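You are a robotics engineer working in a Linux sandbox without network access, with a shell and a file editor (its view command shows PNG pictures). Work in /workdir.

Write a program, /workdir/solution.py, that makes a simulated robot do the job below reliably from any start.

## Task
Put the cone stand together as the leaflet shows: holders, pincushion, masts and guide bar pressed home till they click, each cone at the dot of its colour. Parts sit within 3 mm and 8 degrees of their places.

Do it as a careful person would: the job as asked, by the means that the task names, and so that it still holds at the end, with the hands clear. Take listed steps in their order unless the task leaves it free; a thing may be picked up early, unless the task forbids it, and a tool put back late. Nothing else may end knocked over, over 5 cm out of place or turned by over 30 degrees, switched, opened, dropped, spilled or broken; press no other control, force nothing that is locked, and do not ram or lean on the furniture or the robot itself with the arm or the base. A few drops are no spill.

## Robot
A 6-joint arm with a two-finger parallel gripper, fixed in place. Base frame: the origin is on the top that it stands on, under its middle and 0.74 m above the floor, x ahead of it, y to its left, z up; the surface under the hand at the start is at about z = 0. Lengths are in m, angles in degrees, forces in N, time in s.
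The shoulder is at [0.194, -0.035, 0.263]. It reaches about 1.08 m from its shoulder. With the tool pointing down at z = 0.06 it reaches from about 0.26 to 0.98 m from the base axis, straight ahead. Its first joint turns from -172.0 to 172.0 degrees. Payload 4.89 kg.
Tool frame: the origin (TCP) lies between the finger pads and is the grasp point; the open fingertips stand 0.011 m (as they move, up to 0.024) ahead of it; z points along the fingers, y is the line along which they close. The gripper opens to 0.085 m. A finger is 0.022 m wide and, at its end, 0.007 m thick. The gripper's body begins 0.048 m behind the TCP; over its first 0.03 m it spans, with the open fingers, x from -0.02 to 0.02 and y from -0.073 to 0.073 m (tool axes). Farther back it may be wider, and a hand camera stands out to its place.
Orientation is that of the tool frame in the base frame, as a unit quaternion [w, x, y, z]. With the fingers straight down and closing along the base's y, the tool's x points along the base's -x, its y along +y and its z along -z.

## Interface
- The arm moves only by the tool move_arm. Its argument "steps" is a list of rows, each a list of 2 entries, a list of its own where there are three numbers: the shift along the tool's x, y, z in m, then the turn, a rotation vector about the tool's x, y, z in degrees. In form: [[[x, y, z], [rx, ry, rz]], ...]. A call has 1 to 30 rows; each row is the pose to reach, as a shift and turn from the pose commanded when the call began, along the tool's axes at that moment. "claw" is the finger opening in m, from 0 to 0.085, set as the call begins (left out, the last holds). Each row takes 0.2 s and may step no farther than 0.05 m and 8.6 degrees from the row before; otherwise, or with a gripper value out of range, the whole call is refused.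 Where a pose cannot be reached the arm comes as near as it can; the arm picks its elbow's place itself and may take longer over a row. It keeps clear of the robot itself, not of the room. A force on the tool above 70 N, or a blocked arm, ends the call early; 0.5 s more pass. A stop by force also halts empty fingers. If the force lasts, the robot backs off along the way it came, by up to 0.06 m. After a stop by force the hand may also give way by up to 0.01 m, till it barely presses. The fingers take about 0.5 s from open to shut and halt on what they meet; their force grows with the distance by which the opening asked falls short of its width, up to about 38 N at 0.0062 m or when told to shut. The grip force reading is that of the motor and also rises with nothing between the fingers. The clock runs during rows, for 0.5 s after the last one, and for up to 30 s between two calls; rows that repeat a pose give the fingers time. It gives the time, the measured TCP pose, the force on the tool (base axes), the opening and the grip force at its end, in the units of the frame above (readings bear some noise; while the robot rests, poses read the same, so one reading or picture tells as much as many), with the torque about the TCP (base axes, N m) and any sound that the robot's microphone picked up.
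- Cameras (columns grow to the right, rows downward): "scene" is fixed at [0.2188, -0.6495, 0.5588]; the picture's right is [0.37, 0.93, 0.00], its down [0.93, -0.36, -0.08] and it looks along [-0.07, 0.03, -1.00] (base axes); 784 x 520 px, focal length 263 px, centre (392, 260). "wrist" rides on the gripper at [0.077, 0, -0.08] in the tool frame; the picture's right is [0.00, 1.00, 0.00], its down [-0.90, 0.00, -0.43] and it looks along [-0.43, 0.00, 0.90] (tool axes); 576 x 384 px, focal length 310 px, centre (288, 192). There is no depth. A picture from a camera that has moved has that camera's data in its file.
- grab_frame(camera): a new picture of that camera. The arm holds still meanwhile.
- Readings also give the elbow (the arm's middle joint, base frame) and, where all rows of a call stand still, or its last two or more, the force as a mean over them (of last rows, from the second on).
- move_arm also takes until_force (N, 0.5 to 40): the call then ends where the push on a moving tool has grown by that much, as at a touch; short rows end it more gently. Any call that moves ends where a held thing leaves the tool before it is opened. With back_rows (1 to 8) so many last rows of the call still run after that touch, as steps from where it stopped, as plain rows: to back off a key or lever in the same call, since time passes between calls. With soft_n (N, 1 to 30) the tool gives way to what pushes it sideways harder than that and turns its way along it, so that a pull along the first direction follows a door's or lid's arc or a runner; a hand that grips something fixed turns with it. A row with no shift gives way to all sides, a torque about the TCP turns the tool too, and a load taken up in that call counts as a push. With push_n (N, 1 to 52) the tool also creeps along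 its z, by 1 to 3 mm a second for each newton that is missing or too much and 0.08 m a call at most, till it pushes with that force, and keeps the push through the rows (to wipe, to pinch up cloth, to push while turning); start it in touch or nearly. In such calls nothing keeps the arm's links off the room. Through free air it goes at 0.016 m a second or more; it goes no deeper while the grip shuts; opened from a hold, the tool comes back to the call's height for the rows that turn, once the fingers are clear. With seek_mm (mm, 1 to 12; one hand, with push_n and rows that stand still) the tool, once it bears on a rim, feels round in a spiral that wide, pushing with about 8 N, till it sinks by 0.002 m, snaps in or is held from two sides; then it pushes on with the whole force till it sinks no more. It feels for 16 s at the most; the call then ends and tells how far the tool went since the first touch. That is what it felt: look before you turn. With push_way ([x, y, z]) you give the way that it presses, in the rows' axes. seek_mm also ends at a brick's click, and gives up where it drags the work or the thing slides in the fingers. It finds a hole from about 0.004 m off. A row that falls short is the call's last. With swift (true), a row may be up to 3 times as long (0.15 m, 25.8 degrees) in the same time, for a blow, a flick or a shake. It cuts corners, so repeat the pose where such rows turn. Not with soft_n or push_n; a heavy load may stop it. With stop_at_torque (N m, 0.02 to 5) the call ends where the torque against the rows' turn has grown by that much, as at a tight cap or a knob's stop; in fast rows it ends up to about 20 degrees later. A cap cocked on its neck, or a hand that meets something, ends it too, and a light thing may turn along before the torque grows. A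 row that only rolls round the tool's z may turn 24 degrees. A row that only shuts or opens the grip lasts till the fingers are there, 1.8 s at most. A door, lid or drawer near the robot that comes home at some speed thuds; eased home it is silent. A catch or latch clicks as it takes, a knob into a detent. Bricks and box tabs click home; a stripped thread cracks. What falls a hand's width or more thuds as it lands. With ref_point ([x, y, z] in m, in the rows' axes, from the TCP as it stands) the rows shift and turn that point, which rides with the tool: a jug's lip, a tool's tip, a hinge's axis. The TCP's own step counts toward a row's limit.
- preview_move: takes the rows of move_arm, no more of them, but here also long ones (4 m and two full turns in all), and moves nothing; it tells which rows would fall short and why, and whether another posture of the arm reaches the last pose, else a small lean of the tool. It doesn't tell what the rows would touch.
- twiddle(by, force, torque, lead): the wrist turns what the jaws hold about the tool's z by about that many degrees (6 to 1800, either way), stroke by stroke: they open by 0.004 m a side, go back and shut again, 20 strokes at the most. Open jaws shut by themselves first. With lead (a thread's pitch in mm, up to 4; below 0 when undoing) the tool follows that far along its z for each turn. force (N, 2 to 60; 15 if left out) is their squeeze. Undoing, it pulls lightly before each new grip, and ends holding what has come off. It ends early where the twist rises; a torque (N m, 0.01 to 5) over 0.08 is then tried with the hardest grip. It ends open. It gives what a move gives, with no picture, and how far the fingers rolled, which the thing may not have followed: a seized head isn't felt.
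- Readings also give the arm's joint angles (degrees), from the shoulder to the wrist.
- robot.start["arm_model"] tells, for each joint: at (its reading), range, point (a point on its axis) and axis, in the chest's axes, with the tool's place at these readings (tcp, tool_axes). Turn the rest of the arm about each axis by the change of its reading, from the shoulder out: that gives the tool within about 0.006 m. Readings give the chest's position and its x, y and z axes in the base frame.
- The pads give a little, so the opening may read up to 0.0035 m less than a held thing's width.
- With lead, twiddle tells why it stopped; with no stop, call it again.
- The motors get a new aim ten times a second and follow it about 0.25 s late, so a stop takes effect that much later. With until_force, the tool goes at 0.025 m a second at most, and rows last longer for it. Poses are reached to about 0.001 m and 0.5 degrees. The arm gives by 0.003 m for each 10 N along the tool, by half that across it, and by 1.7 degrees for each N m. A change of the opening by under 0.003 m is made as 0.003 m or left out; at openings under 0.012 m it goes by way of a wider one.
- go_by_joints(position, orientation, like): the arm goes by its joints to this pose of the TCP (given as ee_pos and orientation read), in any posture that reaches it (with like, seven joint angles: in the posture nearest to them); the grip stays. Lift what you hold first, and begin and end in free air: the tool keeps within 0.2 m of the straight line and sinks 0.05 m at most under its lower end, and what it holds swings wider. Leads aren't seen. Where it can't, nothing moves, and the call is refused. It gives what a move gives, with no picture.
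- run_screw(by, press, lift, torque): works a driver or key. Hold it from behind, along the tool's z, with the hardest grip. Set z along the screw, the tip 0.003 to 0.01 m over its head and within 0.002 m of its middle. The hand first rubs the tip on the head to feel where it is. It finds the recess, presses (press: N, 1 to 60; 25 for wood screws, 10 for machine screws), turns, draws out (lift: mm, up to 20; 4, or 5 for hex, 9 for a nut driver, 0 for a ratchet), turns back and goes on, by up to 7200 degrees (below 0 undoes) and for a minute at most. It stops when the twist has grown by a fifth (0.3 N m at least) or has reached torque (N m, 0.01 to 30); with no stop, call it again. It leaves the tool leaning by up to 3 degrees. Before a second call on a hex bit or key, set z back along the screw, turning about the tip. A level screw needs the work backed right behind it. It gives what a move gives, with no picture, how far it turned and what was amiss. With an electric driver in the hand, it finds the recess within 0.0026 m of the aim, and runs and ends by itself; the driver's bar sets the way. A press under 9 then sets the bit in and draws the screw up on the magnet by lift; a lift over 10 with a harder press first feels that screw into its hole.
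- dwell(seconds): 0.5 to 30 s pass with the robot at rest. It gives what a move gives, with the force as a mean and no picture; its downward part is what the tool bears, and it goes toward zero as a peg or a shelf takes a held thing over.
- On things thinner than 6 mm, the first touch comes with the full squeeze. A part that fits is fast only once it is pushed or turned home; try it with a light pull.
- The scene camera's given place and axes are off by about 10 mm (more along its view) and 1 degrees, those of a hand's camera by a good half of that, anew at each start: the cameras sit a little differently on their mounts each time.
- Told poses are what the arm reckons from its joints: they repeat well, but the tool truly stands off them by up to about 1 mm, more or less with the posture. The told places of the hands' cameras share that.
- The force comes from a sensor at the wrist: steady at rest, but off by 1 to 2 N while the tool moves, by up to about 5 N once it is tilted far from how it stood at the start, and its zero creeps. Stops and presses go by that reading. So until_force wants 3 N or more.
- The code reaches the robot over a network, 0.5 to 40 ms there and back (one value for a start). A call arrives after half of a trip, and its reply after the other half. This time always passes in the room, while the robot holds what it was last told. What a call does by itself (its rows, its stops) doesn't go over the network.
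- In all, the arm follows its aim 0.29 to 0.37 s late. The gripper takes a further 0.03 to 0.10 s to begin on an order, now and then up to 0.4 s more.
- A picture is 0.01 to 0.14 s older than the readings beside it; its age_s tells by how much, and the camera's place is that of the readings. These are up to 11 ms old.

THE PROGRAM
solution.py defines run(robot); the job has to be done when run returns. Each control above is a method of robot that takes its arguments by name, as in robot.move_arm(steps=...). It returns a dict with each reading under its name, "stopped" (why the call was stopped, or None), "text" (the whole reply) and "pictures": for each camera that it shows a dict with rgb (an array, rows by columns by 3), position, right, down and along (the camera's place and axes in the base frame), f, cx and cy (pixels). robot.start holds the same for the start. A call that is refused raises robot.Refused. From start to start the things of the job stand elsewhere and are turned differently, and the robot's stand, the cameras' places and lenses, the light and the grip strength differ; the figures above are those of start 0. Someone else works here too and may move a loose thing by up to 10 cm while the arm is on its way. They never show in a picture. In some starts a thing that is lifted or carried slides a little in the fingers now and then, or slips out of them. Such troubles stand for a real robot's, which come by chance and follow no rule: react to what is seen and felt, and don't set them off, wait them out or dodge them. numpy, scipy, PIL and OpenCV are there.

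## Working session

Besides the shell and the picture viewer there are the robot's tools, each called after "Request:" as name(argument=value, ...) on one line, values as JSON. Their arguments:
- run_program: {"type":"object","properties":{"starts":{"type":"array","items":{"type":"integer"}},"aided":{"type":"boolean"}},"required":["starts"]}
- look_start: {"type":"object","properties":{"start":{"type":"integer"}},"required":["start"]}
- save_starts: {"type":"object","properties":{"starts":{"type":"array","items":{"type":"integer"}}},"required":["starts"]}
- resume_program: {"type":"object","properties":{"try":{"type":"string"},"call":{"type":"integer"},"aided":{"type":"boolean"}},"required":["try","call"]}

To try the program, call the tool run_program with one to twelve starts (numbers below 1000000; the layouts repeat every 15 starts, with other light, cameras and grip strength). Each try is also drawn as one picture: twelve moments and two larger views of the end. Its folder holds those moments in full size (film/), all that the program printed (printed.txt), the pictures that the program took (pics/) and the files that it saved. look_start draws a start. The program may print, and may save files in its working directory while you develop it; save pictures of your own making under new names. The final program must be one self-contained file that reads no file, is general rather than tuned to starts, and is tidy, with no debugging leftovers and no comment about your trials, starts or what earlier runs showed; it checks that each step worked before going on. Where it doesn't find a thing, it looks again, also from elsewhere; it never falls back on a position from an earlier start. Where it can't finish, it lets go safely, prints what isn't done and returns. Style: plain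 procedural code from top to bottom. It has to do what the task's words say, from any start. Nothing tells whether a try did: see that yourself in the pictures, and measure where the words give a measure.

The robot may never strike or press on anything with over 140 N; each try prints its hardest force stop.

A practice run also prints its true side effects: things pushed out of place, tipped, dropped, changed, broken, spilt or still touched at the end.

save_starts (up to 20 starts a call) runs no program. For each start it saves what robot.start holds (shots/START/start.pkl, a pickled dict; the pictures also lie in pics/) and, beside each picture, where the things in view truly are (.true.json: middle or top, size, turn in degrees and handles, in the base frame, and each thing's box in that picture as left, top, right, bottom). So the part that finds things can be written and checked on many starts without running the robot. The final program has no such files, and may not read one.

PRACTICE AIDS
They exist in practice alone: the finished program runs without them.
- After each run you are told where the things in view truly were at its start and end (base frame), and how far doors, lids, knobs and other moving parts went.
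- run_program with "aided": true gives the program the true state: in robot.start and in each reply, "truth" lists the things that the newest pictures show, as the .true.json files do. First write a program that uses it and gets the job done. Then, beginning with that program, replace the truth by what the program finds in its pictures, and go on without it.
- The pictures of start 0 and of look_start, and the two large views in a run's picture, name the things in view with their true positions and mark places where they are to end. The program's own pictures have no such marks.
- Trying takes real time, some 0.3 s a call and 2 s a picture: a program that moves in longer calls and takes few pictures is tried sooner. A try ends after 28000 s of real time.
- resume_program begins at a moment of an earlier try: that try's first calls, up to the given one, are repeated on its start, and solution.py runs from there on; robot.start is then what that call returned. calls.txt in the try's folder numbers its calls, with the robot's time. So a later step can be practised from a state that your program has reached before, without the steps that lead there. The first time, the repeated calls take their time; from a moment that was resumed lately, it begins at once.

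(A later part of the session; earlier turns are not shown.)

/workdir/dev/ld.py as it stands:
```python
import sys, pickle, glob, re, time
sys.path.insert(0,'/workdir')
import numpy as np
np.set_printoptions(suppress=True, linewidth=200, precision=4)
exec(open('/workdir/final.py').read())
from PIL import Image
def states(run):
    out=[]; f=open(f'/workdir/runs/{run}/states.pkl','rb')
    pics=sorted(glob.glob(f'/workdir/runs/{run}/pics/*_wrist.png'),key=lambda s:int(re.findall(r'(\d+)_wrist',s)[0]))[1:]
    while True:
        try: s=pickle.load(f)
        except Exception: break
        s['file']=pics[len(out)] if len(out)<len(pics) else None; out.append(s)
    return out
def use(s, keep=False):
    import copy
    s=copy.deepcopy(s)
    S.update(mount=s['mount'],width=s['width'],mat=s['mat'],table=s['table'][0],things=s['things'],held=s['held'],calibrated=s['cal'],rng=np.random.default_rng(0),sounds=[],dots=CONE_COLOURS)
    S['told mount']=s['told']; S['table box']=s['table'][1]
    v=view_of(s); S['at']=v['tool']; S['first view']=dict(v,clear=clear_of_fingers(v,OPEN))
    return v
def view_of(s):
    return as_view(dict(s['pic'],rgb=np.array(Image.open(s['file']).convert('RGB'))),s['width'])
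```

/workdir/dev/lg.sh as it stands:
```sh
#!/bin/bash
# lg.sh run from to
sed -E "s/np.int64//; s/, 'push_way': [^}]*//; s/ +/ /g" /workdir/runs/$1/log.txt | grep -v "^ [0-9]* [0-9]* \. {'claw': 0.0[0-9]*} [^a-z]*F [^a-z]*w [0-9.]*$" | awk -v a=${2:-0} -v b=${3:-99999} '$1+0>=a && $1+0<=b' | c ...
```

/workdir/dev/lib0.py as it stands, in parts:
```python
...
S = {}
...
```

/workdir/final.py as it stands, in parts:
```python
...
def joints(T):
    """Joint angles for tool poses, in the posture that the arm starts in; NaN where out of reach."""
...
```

View /tmp/a.png

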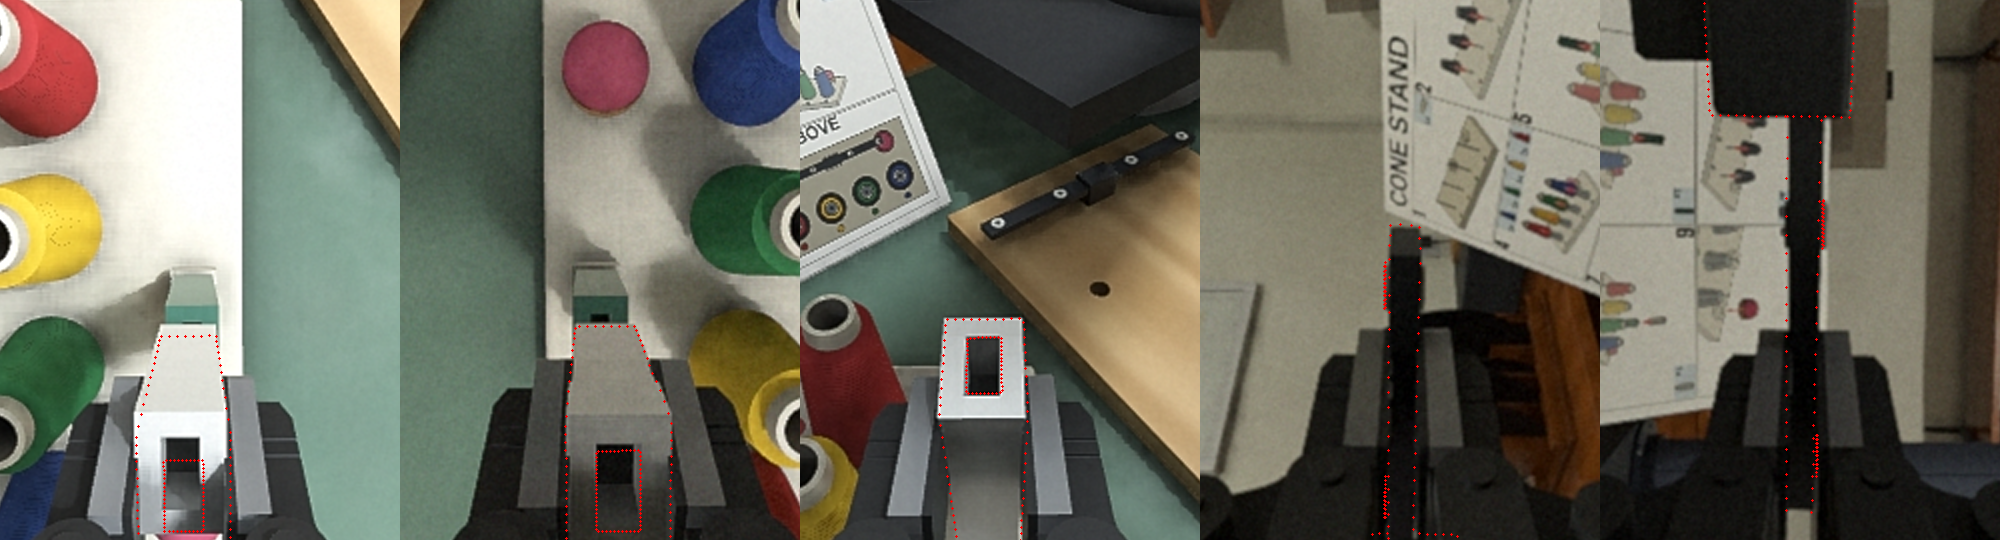

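```bash
cd /workdir/dev; for r in 012_start2 013_start0 013_start1 013_start2 013_start6; do echo $r; grep -h "measure_base ->" ../runs/$r/log.txt | sed -E 's/ +/ /g' | cut -c1-170 | head -3; python3 - $r <<'E'
import re,sys,numpy as np,collections
d=collections.defaultdict(list)
for l in open(f'/workdir/runs/{sys.argv[1]}/log.txt'):
    m=re.search(r'study -> (.*?) at .*tilt (\d+) err \[(.*?)\]',l)
    if m:
        n=m[1] if 'cone' not in m[1] else 'cone'
        d[n+('' if int(m[2])<5 else ' lying')].append(np.array(m[3].split(),float))
print('   ','; '.join('%s z %s'%(k,np.round([e[2] for e in v][:5],1)) for k,v in d.items()))
E
done
```

```text
012_start2
 34 79 measure_base -> at [ 0.313 -0.48 0.044] tilt 0 err [ 0.9 -0.4 1.7] tilt 0.0/0 yaw 0.3 marks 0.93 mount [7.0687 2.7021 2.3292]
    holder z [-0.5 -0.6 -0.6 -0.7 -1.1]; holder lying z [ 0.6  1.2 -0.7  0.  -0.6]; pincushion z [-1.]; cone z [-0.1  0.1  0.2 -0.4]; lower mast z [-0.6]; upper mast z [-0.7]; guide bar z [-0.9]; guide bar lying z [ -1.1 -14.5 -13.5 -12.5]
013_start0
 67 162 measure_base -> at [ 0.303 -0.445 0.043] tilt 0 err [-0. 0.4 0.7] tilt 0.0/0 yaw -0.2 marks 0.88 mount [-1.225 -0.1643 -4.3879]
    holder z [-1.7 -1.8 -2.3 -2.4]; holder lying z [-2.  -2.8 -1.1]; pincushion z [-2.5]; cone z [-1.1 -1.2 -1.4 -1.3]; cone lying z [-2.2]; lower mast z [-1.9]; upper mast z [-2.5]; guide bar z [-2.2 -1.7]; guide bar lying z [-2.  -1.7 -1.2 -1.7 -1.5]
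013_start1
 34 75 measure_base -> at [0.469 0.228 0.043] tilt 0 err [-0.8 -0.2 1.3] tilt 0.0/0 yaw 0.2 marks 0.94 mount [-11.1986 6.0304 0.1675]
    holder lying z [-0.3 -1.4 -0.1 -0.5  0. ]; holder z [-1.  -1.  -1.3]
013_start2
 34 79 measure_base -> at [ 0.313 -0.48 0.044] tilt 0 err [ 0.9 -0.4 1.7] tilt 0.0/0 yaw 0.3 marks 0.94 mount [7.0364 2.6202 2.2704]
    holder z [-0.8 -0.7 -0.9 -1.3 -1.4]; holder lying z [-0.1  1.3 -0.2]; pincushion z [-0.6]; cone z [-0.1 -0.1 -0.   0. ]; lower mast z [-0.5]; upper mast z [0.9]; upper mast lying z [-0.5]; guide bar z [-0.7]
013_start6
 34 85 measure_base -> at [ 0.301 -0.475 0.043] tilt 0 err [ 0.2 -0.3 0.7] tilt 0.0/0 yaw -0.2 marks 0.94 mount [-3.2941 -4.1483 9.4131]
 214 488 measure_base -> at [ 0.301 -0.475 0.042] tilt 0 err [ 0.1 -0.2 0.3] tilt 0.0/0 yaw -0.2 marks 0.89 mount [-3.2941 -4.1483 9.4131]
1064 2169 measure_base -> at [ 0.301 -0.475 0.041] tilt 0 err [ 0.3 -0.4 -1.3] tilt 0.0/0 yaw -0.2 marks 0.43 mount [-3.2941 -4.1483 9.4131]
    holder z [-1.1 -1.6 -2.2 -1.1 -2. ]; holder lying z [-1.8 -0.5 -1.2  0.5 -1.4]; pincushion lying z [-1.6 -1. ]; cone z [-1.  -1.  -1.3 -1.3]; cone lying z [-1.5 -1.2]; lower mast z [-2.1]; upper mast z [-2.1]; upper mast lying z [-2.4 -1.8 -1.8 -1.5 -1.5]
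```

```bash
cd /workdir/dev; ./lg.sh 013_start1 30 2000 170 | grep -v "push_n\|until_force.*w 0.0[0-9]*$\|check_grip\|base_stayed\|free_hand\|'claw'" | head -90
```

```text
 34 75 measure_base -> at [0.469 0.228 0.043] tilt 0 err [-0.8 -0.2 1.3] tilt 0.0/0 yaw 0.2 marks 0.94 mount [-11.1986 6.0304 0.1675]
 34 75 learn_table -> ('red', 'yellow', 'green', 'blue')
 34 75 advance ==== holder (failures 0)
 40 111 study -> holder at [0.056 0.202 0.018] tilt 110 err [-0.7 0.1 -0.3] tilt 110.3/110
 40 111 take holder tool tilt 34 at [-2. 0. 22.] open 0.049 gap 8.8 q [ 88. 21. 154. 155. 118. 102.]
 42 116 . {} [0.0293 0.2355 0.1012] F [ 0.3 0.7 -1.1] w 0.0492 stopped in row 12: the arm was blocked (hand on something outside)
 42 116 TROUBLE in take the arm was stopped: stopped in row 12: the arm was blocked (hand on something outside); the commanded pose is now the measured one
 42 116 advance ==== holder (failures 0)
 47 128 study -> holder at [0.281 0.205 0.023] tilt 99 err [-0.1 0.3 -1.4] tilt 98.8/98
 47 128 take holder tool tilt 1 at [-5. 0. 23.] open 0.049 gap 17.5 q [ 16. 16. 156. 170. 90. 21.]
 53 140 put_down holder
 58 152 . {'until_force': 4} [0.5201 0.0195 0.0313] F [1.1 0.8 0.1] w 0.0324 stopped in row 8: touch
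 60 155 put_down -> at [0.52 0.02 0.014] tilt 98
 60 155 advance ==== holder (failures 0)
 65 164 study -> holder at [0.52 0.02 0.014] tilt 100 err [-0.4 0.3 -0.1] tilt 100.1/99
 65 164 take holder tool tilt 20 at [-5. 0. 21.] open 0.049 gap 14.1 q [ -3. 32. 129. 162. 110. 86.]
 71 180 put_down holder
 75 191 . {'until_force': 4} [0.5347 0.0277 0.0329] F [0.2 0.2 2.9] w 0.0324 stopped in row 8: touch
 77 194 put_down -> at [0.521 0.02 0.024] tilt 14
 77 194 advance ==== holder (failures 0)
 83 206 study -> holder at [0.526 0.023 0.021] tilt 0 err [-0.7 0.2 -1. ] tilt 0.0/0
 83 206 take holder tool tilt 0 at [ 0. 0. 12.] open 0.049 gap 26.5 q [-14. 28. 130. 158. 90. 149.]
 89 217 put_in holder
 92 225 line_up -> home [0.431 0.2143 0.0567] tilt 0
 93 228 . {'until_force': 4} [0.4312 0.2142 0.0834] F [-0.7 -0.4 0.4] w 0.0324 stopped in row 11: touch
 101 238 put_in -> done
 101 238 advance ==== holder (failures 0)
 107 254 study -> holder at [0.174 0.232 0.024] tilt 100 err [-0.3 0.1 -0.5] tilt 99.6/99
 107 254 take holder tool tilt 20 at [-5. 0. 25.] open 0.049 gap 8.5 q [ 26. 12. 152. 144. 85. 14.]
 113 267 put_down holder
 118 280 . {'until_force': 4} [0.5205 0.0127 0.0308] F [ 1.4 -0.3 0.3] w 0.0329 stopped in row 8: touch
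 120 283 put_down -> at [0.521 0.02 0.014] tilt 98
 120 283 advance ==== holder (failures 0)
 126 293 study -> holder at [0.52 0.02 0.014] tilt 100 err [-0. 0.6 0. ] tilt 100.4/99
 126 293 take holder tool tilt 20 at [-5. 0. 21.] open 0.049 gap 14.3 q [ -3. 32. 129. 161. 110. 87.]
 133 311 put_down holder
 137 322 . {'until_force': 4} [0.5344 0.0283 0.0329] F [0.8 1.1 2.4] w 0.0324 stopped in row 9: touch
 139 325 put_down -> at [0.52 0.02 0.025] tilt 14
 139 325 advance ==== holder (failures 0)
 145 337 study -> holder at [0.526 0.024 0.021] tilt 0 err [-0.7 0.3 -1. ] tilt 0.0/0
 145 337 take holder tool tilt 0 at [ 0. 0. 12.] open 0.049 gap 26.6 q [-14. 28. 130. 158. 90. 144.]
 151 347 put_in holder
 154 356 line_up -> home [0.4731 0.2689 0.0569] tilt 0
 155 358 . {'until_force': 4} [0.4734 0.2685 0.0846] F [ 0.4 0.4 -1.8] w 0.032 stopped in row 11: touch
 165 372 put_in -> done
 165 372 advance ==== holder (failures 0)
 172 396 study -> holder at [0.013 0.268 0.015] tilt 101 err [0.3 0.4 0.2] tilt 101.0/99
 172 396 take holder tool tilt 9 at [-5. 0. 24.] open 0.049 gap 20.5 q [ 75. 16. 154. 163. 95. -31.]
 178 410 put_down holder
 179 414 . {} [0.0129 0.27 0.1539] F [ 0. 1.3 -1.8] w 0.0329 out of reach, approached as far as the arm can: row 8 (row 8: the arm would meet the robot's body; short by 0
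 179 414 TROUBLE in put_down the arm was stopped: out of reach
 180 414 put_down holder
 185 428 . {'until_force': 4} [0.6038 0.0625 0.0326] F [ 0.6 -0.2 0.1] w 0.0329 stopped in row 8: touch
 187 431 put_down -> at [0.6 0.06 0.015] tilt 98
 187 431 advance ==== holder (failures 1)
 191 445 . {} [0.1111 0.2405 0.1749] F [ 1.3 0.1 -1.3] w 0.0851 out of reach, approached as far as the arm can: row 16 (row 16: the arm would meet the robot's body; short
 191 445 TROUBLE in study the arm was stopped: out of reach
 191 445 advance ==== holder (failures 1)
 197 461 study -> holder at [0.6 0.061 0.014] tilt 100 err [-0.2 0.3 -0.8] tilt 100.3/99
 197 461 take holder tool tilt 20 at [-5. 0. 21.] open 0.049 gap 14.6 q [-15. 35. 130. 179. 75. -45.]
 204 479 put_down holder
 208 489 . {'until_force': 4} [0.6002 0.0772 0.033 ] F [-0.2 2.5 -0.8] w 0.0324 stopped in row 9: touch
 210 492 put_down -> at [0.6 0.06 0.024] tilt 14
 210 492 advance ==== holder (failures 1)
 216 504 study -> holder at [0.601 0.067 0.021] tilt 0 err [ 0. 0.2 -1.3] tilt 0.0/0
 216 504 take holder tool tilt 0 at [ 0. 0. 12.] open 0.049 gap 26.0 q [ -7. 34. 117. 150. 90. 108.]
 222 514 put_in holder
 225 523 line_up -> home [0.5153 0.3238 0.0566] tilt 0
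 226 526 . {'until_force': 4} [0.5154 0.3231 0.0835] F [0.6 0.1 0.2] w 0.032 stopped in row 11: touch
 235 537 put_in -> done
 235 537 advance ==== holder (failures 2)
 241 553 study -> holder at [0.056 0.203 0.017] tilt 109 err [-0.6 -0.9 -1. ] tilt 109.0/110
 241 553 take holder tool tilt 33 at [-2. 0. 22.] open 0.049 gap 7.7 q [ 87. 20. 154. 155. 117. 101.]
 243 560 . {} [0.0311 0.2206 0.0975] F [-0.4 2.1 -2.2] w 0.0492 stopped in row 19: the arm was blocked (hand on something outside)
 243 560 TROUBLE in take the arm was stopped: stopped in row 19: the arm was blocked (hand on something outside); the commanded pose is now the measured one
 243 560 advance ==== holder (failures 3)
 249 573 study -> holder at [0.056 0.204 0.017] tilt 110 err [-0.6 -0.3 -0.6] tilt 109.6/110
 249 573 take holder tool tilt 33 at [-2. 0. 22.] open 0.049 gap 8.3 q [ 88. 21. 154. 156. 118. 100.]
 251 579 . {} [0.0233 0.2301 0.0976] F [ 0.8 0.5 -2.2] w 0.0492 stopped in row 19: the arm was blocked
 251 579 TROUBLE in take the arm was stopped: stopped in row 19: the arm was blocked; the commanded pose is now the measured one
 251 579 advance ==== holder (failures 4)
 257 591 study -> holder at [0.057 0.204 0.018] tilt 111 err [-0.4 -0.2 -0.5] tilt 110.6/110
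 257 591 take holder tool tilt 34 at [-2. 0. 22.] open 0.049 gap 8.3 q [ 88. 21. 154. 156. 118. 101.]
 259 599 . {} [0.0292 0.2195 0.098 ] F [ 0.3 1.5 -2.4] w 0.0492 stopped in row 20: the arm was blocked (hand on something outside)
 259 599 TROUBLE in take the arm was stopped: stopped in row 20: the arm was blocked (hand on something outside); the commanded pose is now the measured one
 259 599 advance ==== holder (failures 5)
 265 611 study -> holder at [0.057 0.204 0.017] tilt 110 err [-0.4 -0.5 -1.1] tilt 110.3/110
 265 611 take holder tool tilt 34 at [-2. 0. 22.] open 0.049 gap 7.2 q [ 88. 21. 154. 156. 118. 101.]
 267 617 . {} [0.0235 0.2288 0.0985] F [ 0.3 1. -2.2] w 0.0492 stopped in row 19: the arm was blocked
 267 617 TROUBLE in take the arm was stopped: stopped in row 19: the arm was blocked; the commanded pose is now the measured one
```

View /workdir/runs/013_start1/film.png

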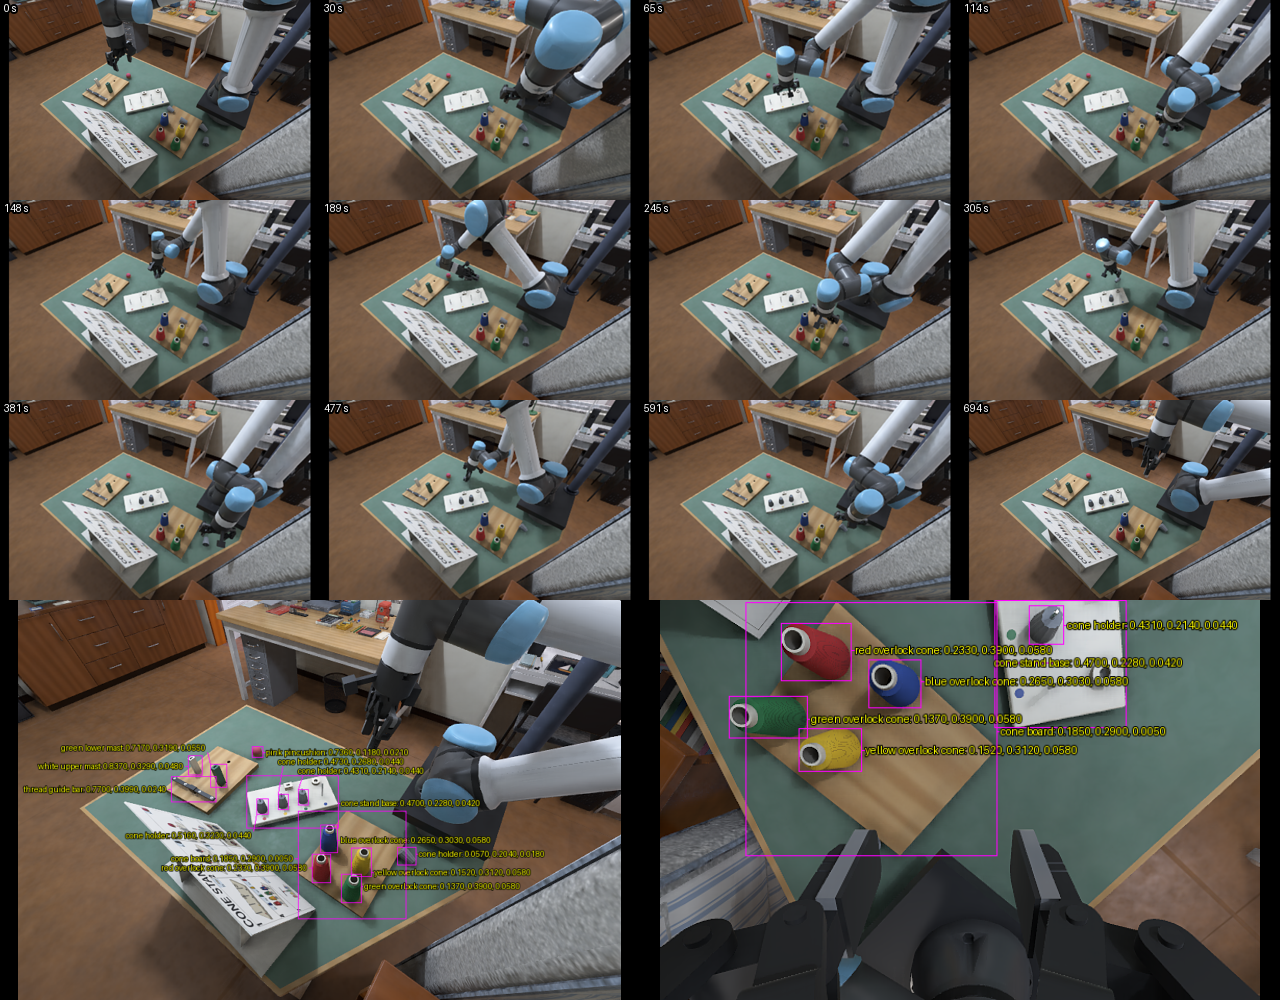

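```bash
cd /workdir/dev; grep -h "preview" e*.py q*.py lib0.py | head -5 | cut -c1-220; grep -rh -i "fall short\|would meet\|all rows" ../runs/00*/printed.txt | cut -c1-260 | sed -E 's/[0-9.]+/N/g' | sort | uniq -c | sort -rn | head -8; python3 - <<'E'
exec(open('ld.py').read())
for s in states('013_start1'):
    if 170<s['call']<200:
        v=use(s); print(s['call'], v['tool'][:3,3], joints(v['tool']).round())
print(S['table box'])
E
grep -h "meet" ../runs/013_start1/printed.txt | head -3; ls ../runs/013_start1 ../runs/008_start1
```

```text
    print(robot.preview_move(steps=[[[0, 0, 0], [0, 0, 90]]]))
    print(robot.preview_move(steps=[[[0, 0, 0], [0, 0, -90]]]))
            try: txt = robot.preview_move(steps=as_rows(way))['text']
     12 out of reach, approached as far as the arm can: row N (row N: the arm would meet the robot's body; short by N m and N degrees)
172 [0.0503 0.2821 0.1102] [  55.   -8.  153.  136.   81. -137.]
175 [0.0091 0.2816 0.1016] [ 77.  -1. 150. 141.  95. -30.]
183 [0.6041 0.0618 0.0719] [ -5.  32. 107. 129.  97. -34.]
194 [0.6151 0.0614 0.1165] [ -4.  31. 100. 115.  99. -31.]
197 [0.621  0.0921 0.1097] [ -0.  30. 104. 125.  99. 132.]
[[-0.1  -0.1 ]
 [ 1.04  0.66]]
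../runs/008_start1:
calls.txt
data.pkl
film
film.png
pics
printed.txt
solution.py

../runs/013_start1:
calls.txt
film
film.png
log.txt
pics
printed.txt
solution.py
states.pkl
```

```bash
cd /workdir/dev; grep -h -B3 -A6 "preview_move(steps=as_rows" *.py | head -30 | cut -c1-200; grep -rl "preview" ../runs/*/solution.py; for f in $(grep -rl "preview" ../runs/*/solution.py); do d=$(dirname $f); grep -i -m4 "preview\|reach" $d/printed.txt | cut -c1-420; done | head -14
```

```text
                p = turn('z', rng.uniform(-75, 10))[:, 0] * rng.uniform(0.1, 0.28) + [0.06, 0, rng.uniform(0.03, 0.36)]
                tests.append(pose(p, R))
            way = [x for t in tests for x in (t, T)]
            try: txt = robot.preview_move(steps=as_rows(way))['text']
            except robot.Refused as e: txt = 'refused ' + str(e)
            out.append((T, tests, txt))
            if k < 3: print(txt)
    pickle.dump((out, S['mount']), open('prev.pkl', 'wb'))
../runs/003_start0/solution.py
../runs/011_start0/solution.py
{'stopped': None, 'text': 'every row is in reach', 'every row is in reach': '', 'truth': [{'name': 'cone stand base', 'centre': [0.222, -0.48, 0.042], 'size': [0.29, 0.145, 0.084], 'yaw': -69.0, 'tilt': 0, 'foot_top_z': [0.0, 0.084]}, {'name': 'red overlock cone', 'centre': [0.161, -0.738, 0.058], 'size': [0.052, 0.052, 0.098], 'yaw': 78.0, 'tilt': 0, 'foot_top_z': [0.009, 0.107]}, {'name': 'yellow overlock cone', 'c
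{'stopped': None, 'text': 'every row is in reach', 'every row is in reach': '', 'truth': [{'name': 'cone stand base', 'centre': [0.222, -0.48, 0.042], 'size': [0.29, 0.145, 0.084], 'yaw': -69.0, 'tilt': 0, 'foot_top_z': [0.0, 0.084]}, {'name': 'red overlock cone', 'centre': [0.161, -0.738, 0.058], 'size': [0.052, 0.052, 0.098], 'yaw': 78.0, 'tilt': 0, 'foot_top_z': [0.009, 0.107]}, {'name': 'yellow overlock cone', 'c
would fall short: row 1, 2, 3, 4, 5, 7, 8 (row 1: the arm would meet the robot's body; short by 0.174 m and 0.0 degrees; another posture of the arm reaches the last pose)
would fall short: row 1, 2, 3, 4, 5, 7, 8 (row 1: the arm would meet the robot's body; short by 0.158 m and 0.0 degrees; another posture of the arm reaches the last pose)
would fall short: row 1, 2, 3, 4, 5, 6, 7, 8 (row 1: the arm would meet the robot's body; short by 0.05 m and 0.0 degrees; another posture of the arm reaches the last pose)
would fall short: row 1, 2, 3, 4, 5, 6, 7, 8 (row 1: the arm would meet the robot's body; short by 0.069 m and 0.0 degrees; another posture of the arm reaches the last pose)
```

```bash
cd /workdir/dev; grep -h "base_stayed -> False\|measure_base\|TROUBLE" ../runs/013_start6/log.txt ../runs/013_start0/log.txt ../runs/013_start2/log.txt | sed -E 's/ +/ /g' | cut -c1-140 | head -50; ./lg.sh 013_start6 575 625 170 | grep -v "\. {" ; grep -h -A12 "put_in lower mast\|put_in upper mast\|put_in pincushion" ../runs/012_start2/log.txt ../runs/013_start0/log.txt | grep "push_n" | sed -E "s/, 'push_way': [^}]*//; s/ +/ /g" | cut -c1-110
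```

```text
 34 85 measure_base -> at [ 0.301 -0.475 0.043] tilt 0 err [ 0.2 -0.3 0.7] tilt 0.0/0 yaw -0.2 marks 0.94 mount [-3.2941 -4.1483 9.4131]
 113 279 TROUBLE in put_down the holder slipped out of the fingers
 133 324 TROUBLE in put_down something is in the way where the holder was to be left
 194 447 TROUBLE in line_up the holder slipped out of the fingers
 201 459 base_stayed -> False at [ 0.301 -0.475 0.043] tilt 0 err [-0. -0.3 0.7] tilt 0.0/0 yaw -0.2 xy [ 300.9598 -475.2567]
 214 488 measure_base -> at [ 0.301 -0.475 0.042] tilt 0 err [ 0.1 -0.2 0.3] tilt 0.0/0 yaw -0.2 marks 0.89 mount [-3.2941 -4.1483 9.4131]
 226 520 TROUBLE in put_down the holder slipped out of the fingers
 263 599 TROUBLE in line_up the holder slipped out of the fingers
 526 1156 TROUBLE in put_in the upper mast is not home
 577 1272 TROUBLE in advance there is no way to grip the upper mast
1015 2046 TROUBLE in put_down the upper mast slipped out of the fingers
1022 2059 base_stayed -> False at [ 0.301 -0.476 0.042] tilt 0 err [ 0. -0.7 0.4] tilt 0.0/0 yaw -0.2 xy [ 301.0461 -475.671 ]
1039 2101 TROUBLE in measure_base the marks on the base were not made out
1045 2117 base_stayed -> False at [ 0.351 -0.445 0.04 ] tilt 0 err [49.6 30.4 -2.1] tilt 0.0/0 yaw -0.2 xy [ 350.643 -444.5957]
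1064 2169 measure_base -> at [ 0.301 -0.475 0.041] tilt 0 err [ 0.3 -0.4 -1.3] tilt 0.0/0 yaw -0.2 marks 0.43 mount [-3.2941 -4.1483 9.4131]
 33 79 TROUBLE in measure_base the marks on the base were not made out
 67 162 measure_base -> at [ 0.303 -0.445 0.043] tilt 0 err [-0. 0.4 0.7] tilt 0.0/0 yaw -0.2 marks 0.88 mount [-1.225 -0.1643 -4.3879]
 465 972 TROUBLE in put_in the guide bar is not home
 534 1111 TROUBLE in put_in the guide bar does not go into its seat
 590 1212 TROUBLE in put_in the guide bar does not go into its seat
 646 1311 TROUBLE in put_in the guide bar does not go into its seat
 702 1411 TROUBLE in put_in the guide bar does not go into its seat
 758 1508 TROUBLE in put_in the guide bar does not go into its seat
 759 1509 TROUBLE in put_down the guide bar cannot be left anywhere as it is held
 760 1510 TROUBLE in put_down the guide bar cannot be left anywhere as it is held
 34 79 measure_base -> at [ 0.313 -0.48 0.044] tilt 0 err [ 0.9 -0.4 1.7] tilt 0.0/0 yaw 0.3 marks 0.94 mount [7.0364 2.6202 2.2704]
 69 172 TROUBLE in line_up the holder slipped out of the fingers
 353 733 TROUBLE in put_in the upper mast is not home
 357 738 TROUBLE in study the upper mast has been moved
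 577 1272 study -> upper mast at [ 0.492 -0.299 0.006] tilt 90 err [ 0.6 0.1 -2.4] tilt 89.7/90 yaw 0.2
 577 1272 TROUBLE in advance there is no way to grip the upper mast
 577 1272 free_hand 
 577 1272 advance ==== upper mast (failures 2)
 581 1279 study -> upper mast at [ 0.491 -0.299 0.006] tilt 89 err [ 0. -0.3 -1.8] tilt 88.6/90 yaw 1.0
 581 1279 take upper mast tool tilt 3 at [-0. -2. 50.] open 0.037 gap 8.6 q [-50. 31. 123. 154. 87. 22.]
 587 1293 put_down upper mast
 589 1295 check_grip shift [ 1.5 -0. -0.6] turn [ 0.3 -1.5 0.2] support 0.51 at [ 0.53 -0.209 0.049] tilt 91 err [-0.2 0.3 -1.1] tilt 91.4/91 yaw -0.3
 593 1303 put_down -> at [ 0.531 -0.21 0.007] tilt 90
 593 1303 advance ==== upper mast (failures 2)
 598 1310 study -> upper mast at [ 0.525 -0.199 0.006] tilt 90 err [-6.4 11.8 -1.8] tilt 89.9/90 yaw -0.1
 598 1310 take upper mast tool tilt 1 at [-0. -2. 50.] open 0.037 gap 9.4 q [-39. 33. 120. 153. 91. 21.]
 604 1323 put_down upper mast
 606 1325 check_grip shift [ 0.1 -0.1 -0.6] turn [-0.5 0.9 -0. ] support 0.60 at [ 0.53 -0.17 0.048] tilt 91 err [-7.1 11.6 -0.5] tilt 91.1/89 yaw 0.2
 610 1332 put_down -> at [ 0.53 -0.17 0.007] tilt 90
 610 1332 advance ==== upper mast (failures 2)
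 615 1342 study -> upper mast at [ 0.536 -0.182 0.006] tilt 89 err [ 0.4 -0.9 -1.5] tilt 88.5/90 yaw 0.2
 615 1342 take upper mast tool tilt 2 at [-0. -2. 50.] open 0.037 gap 9.6 q [ -34. 31. 124. 152. 91. -155.]
 621 1353 put_down upper mast
 623 1354 check_grip shift [-0.4 0.3 -0.4] turn [1. 1.6 0.3] support 0.57 at [ 0.529 -0.189 0.047] tilt 91 err [ 0.5 -0.3 -0.5] tilt 91.3/91 yaw -0.3
 303 634 . {'push_n': 8, 'seek_mm': 5} [ 0.4186 -0.5112 0.066 ] F [0. 1.8 0.4] w 0.0375 the tool went since th
 396 809 . {'push_n': 10} [ 0.3436 -0.4442 0.1175] F [-1.1 3.5 10.7] w 0.018
 397 810 . {'push_n': np.int64(17)} [ 0.3438 -0.4445 0.1173] F [-1.7 5.1 15.7] w 0.018
 398 811 . {'push_n': np.int64(24)} [ 0.3438 -0.4435 0.1166] F [-2.3 6.7 21.8] w 0.018 heard: snap
 417 850 . {'push_n': 10} [ 0.3481 -0.447 0.1872] F [-2.1 2.9 10. ] w 0.0149
 418 851 . {'push_n': np.int64(17)} [ 0.3476 -0.4467 0.1864] F [-3.4 2.7 14.1] w 0.0149 heard: snap
 238 528 . {'push_n': 10} [ 0.3794 -0.5245 0.0617] F [-3.2 4.6 11.8] w 0.0375
 239 530 . {'push_n': 17} [ 0.3793 -0.5247 0.0618] F [-3.6 6.3 16.5] w 0.0375
 240 531 . {'push_n': 24} [ 0.3792 -0.524 0.0609] F [-4.3 9.3 22.5] w 0.0375 heard: snap
 351 766 . {'push_n': 8, 'seek_mm': 5} [ 0.3503 -0.4326 0.1165] F [ 0.4 -0.2 0.7] w 0.018 the tool went since 
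 352 767 . {'push_n': 10} [ 0.3504 -0.4329 0.1163] F [-0.5 2.2 10.5] w 0.018
 353 768 . {'push_n': 17} [ 0.3506 -0.4334 0.1163] F [-1.1 3.4 16.1] w 0.018
 354 770 . {'push_n': 24} [ 0.3505 -0.4336 0.116 ] F [ 0.2 4.1 24.4] w 0.018
 381 821 . {'push_n': 10} [ 0.3457 -0.424 0.1859] F [-1.6 5.3 10.9] w 0.0147
 382 822 . {'push_n': 17} [ 0.3457 -0.4239 0.1858] F [-2.1 6.3 17.8] w 0.0147
 383 823 . {'push_n': 24} [ 0.346 -0.424 0.1857] F [-3.6 7.5 22.6] w 0.0147
 390 841 . {'push_n': 10} [ 0.3483 -0.4291 0.218 ] F [-0.6 1.8 9.8] w 0.0
```

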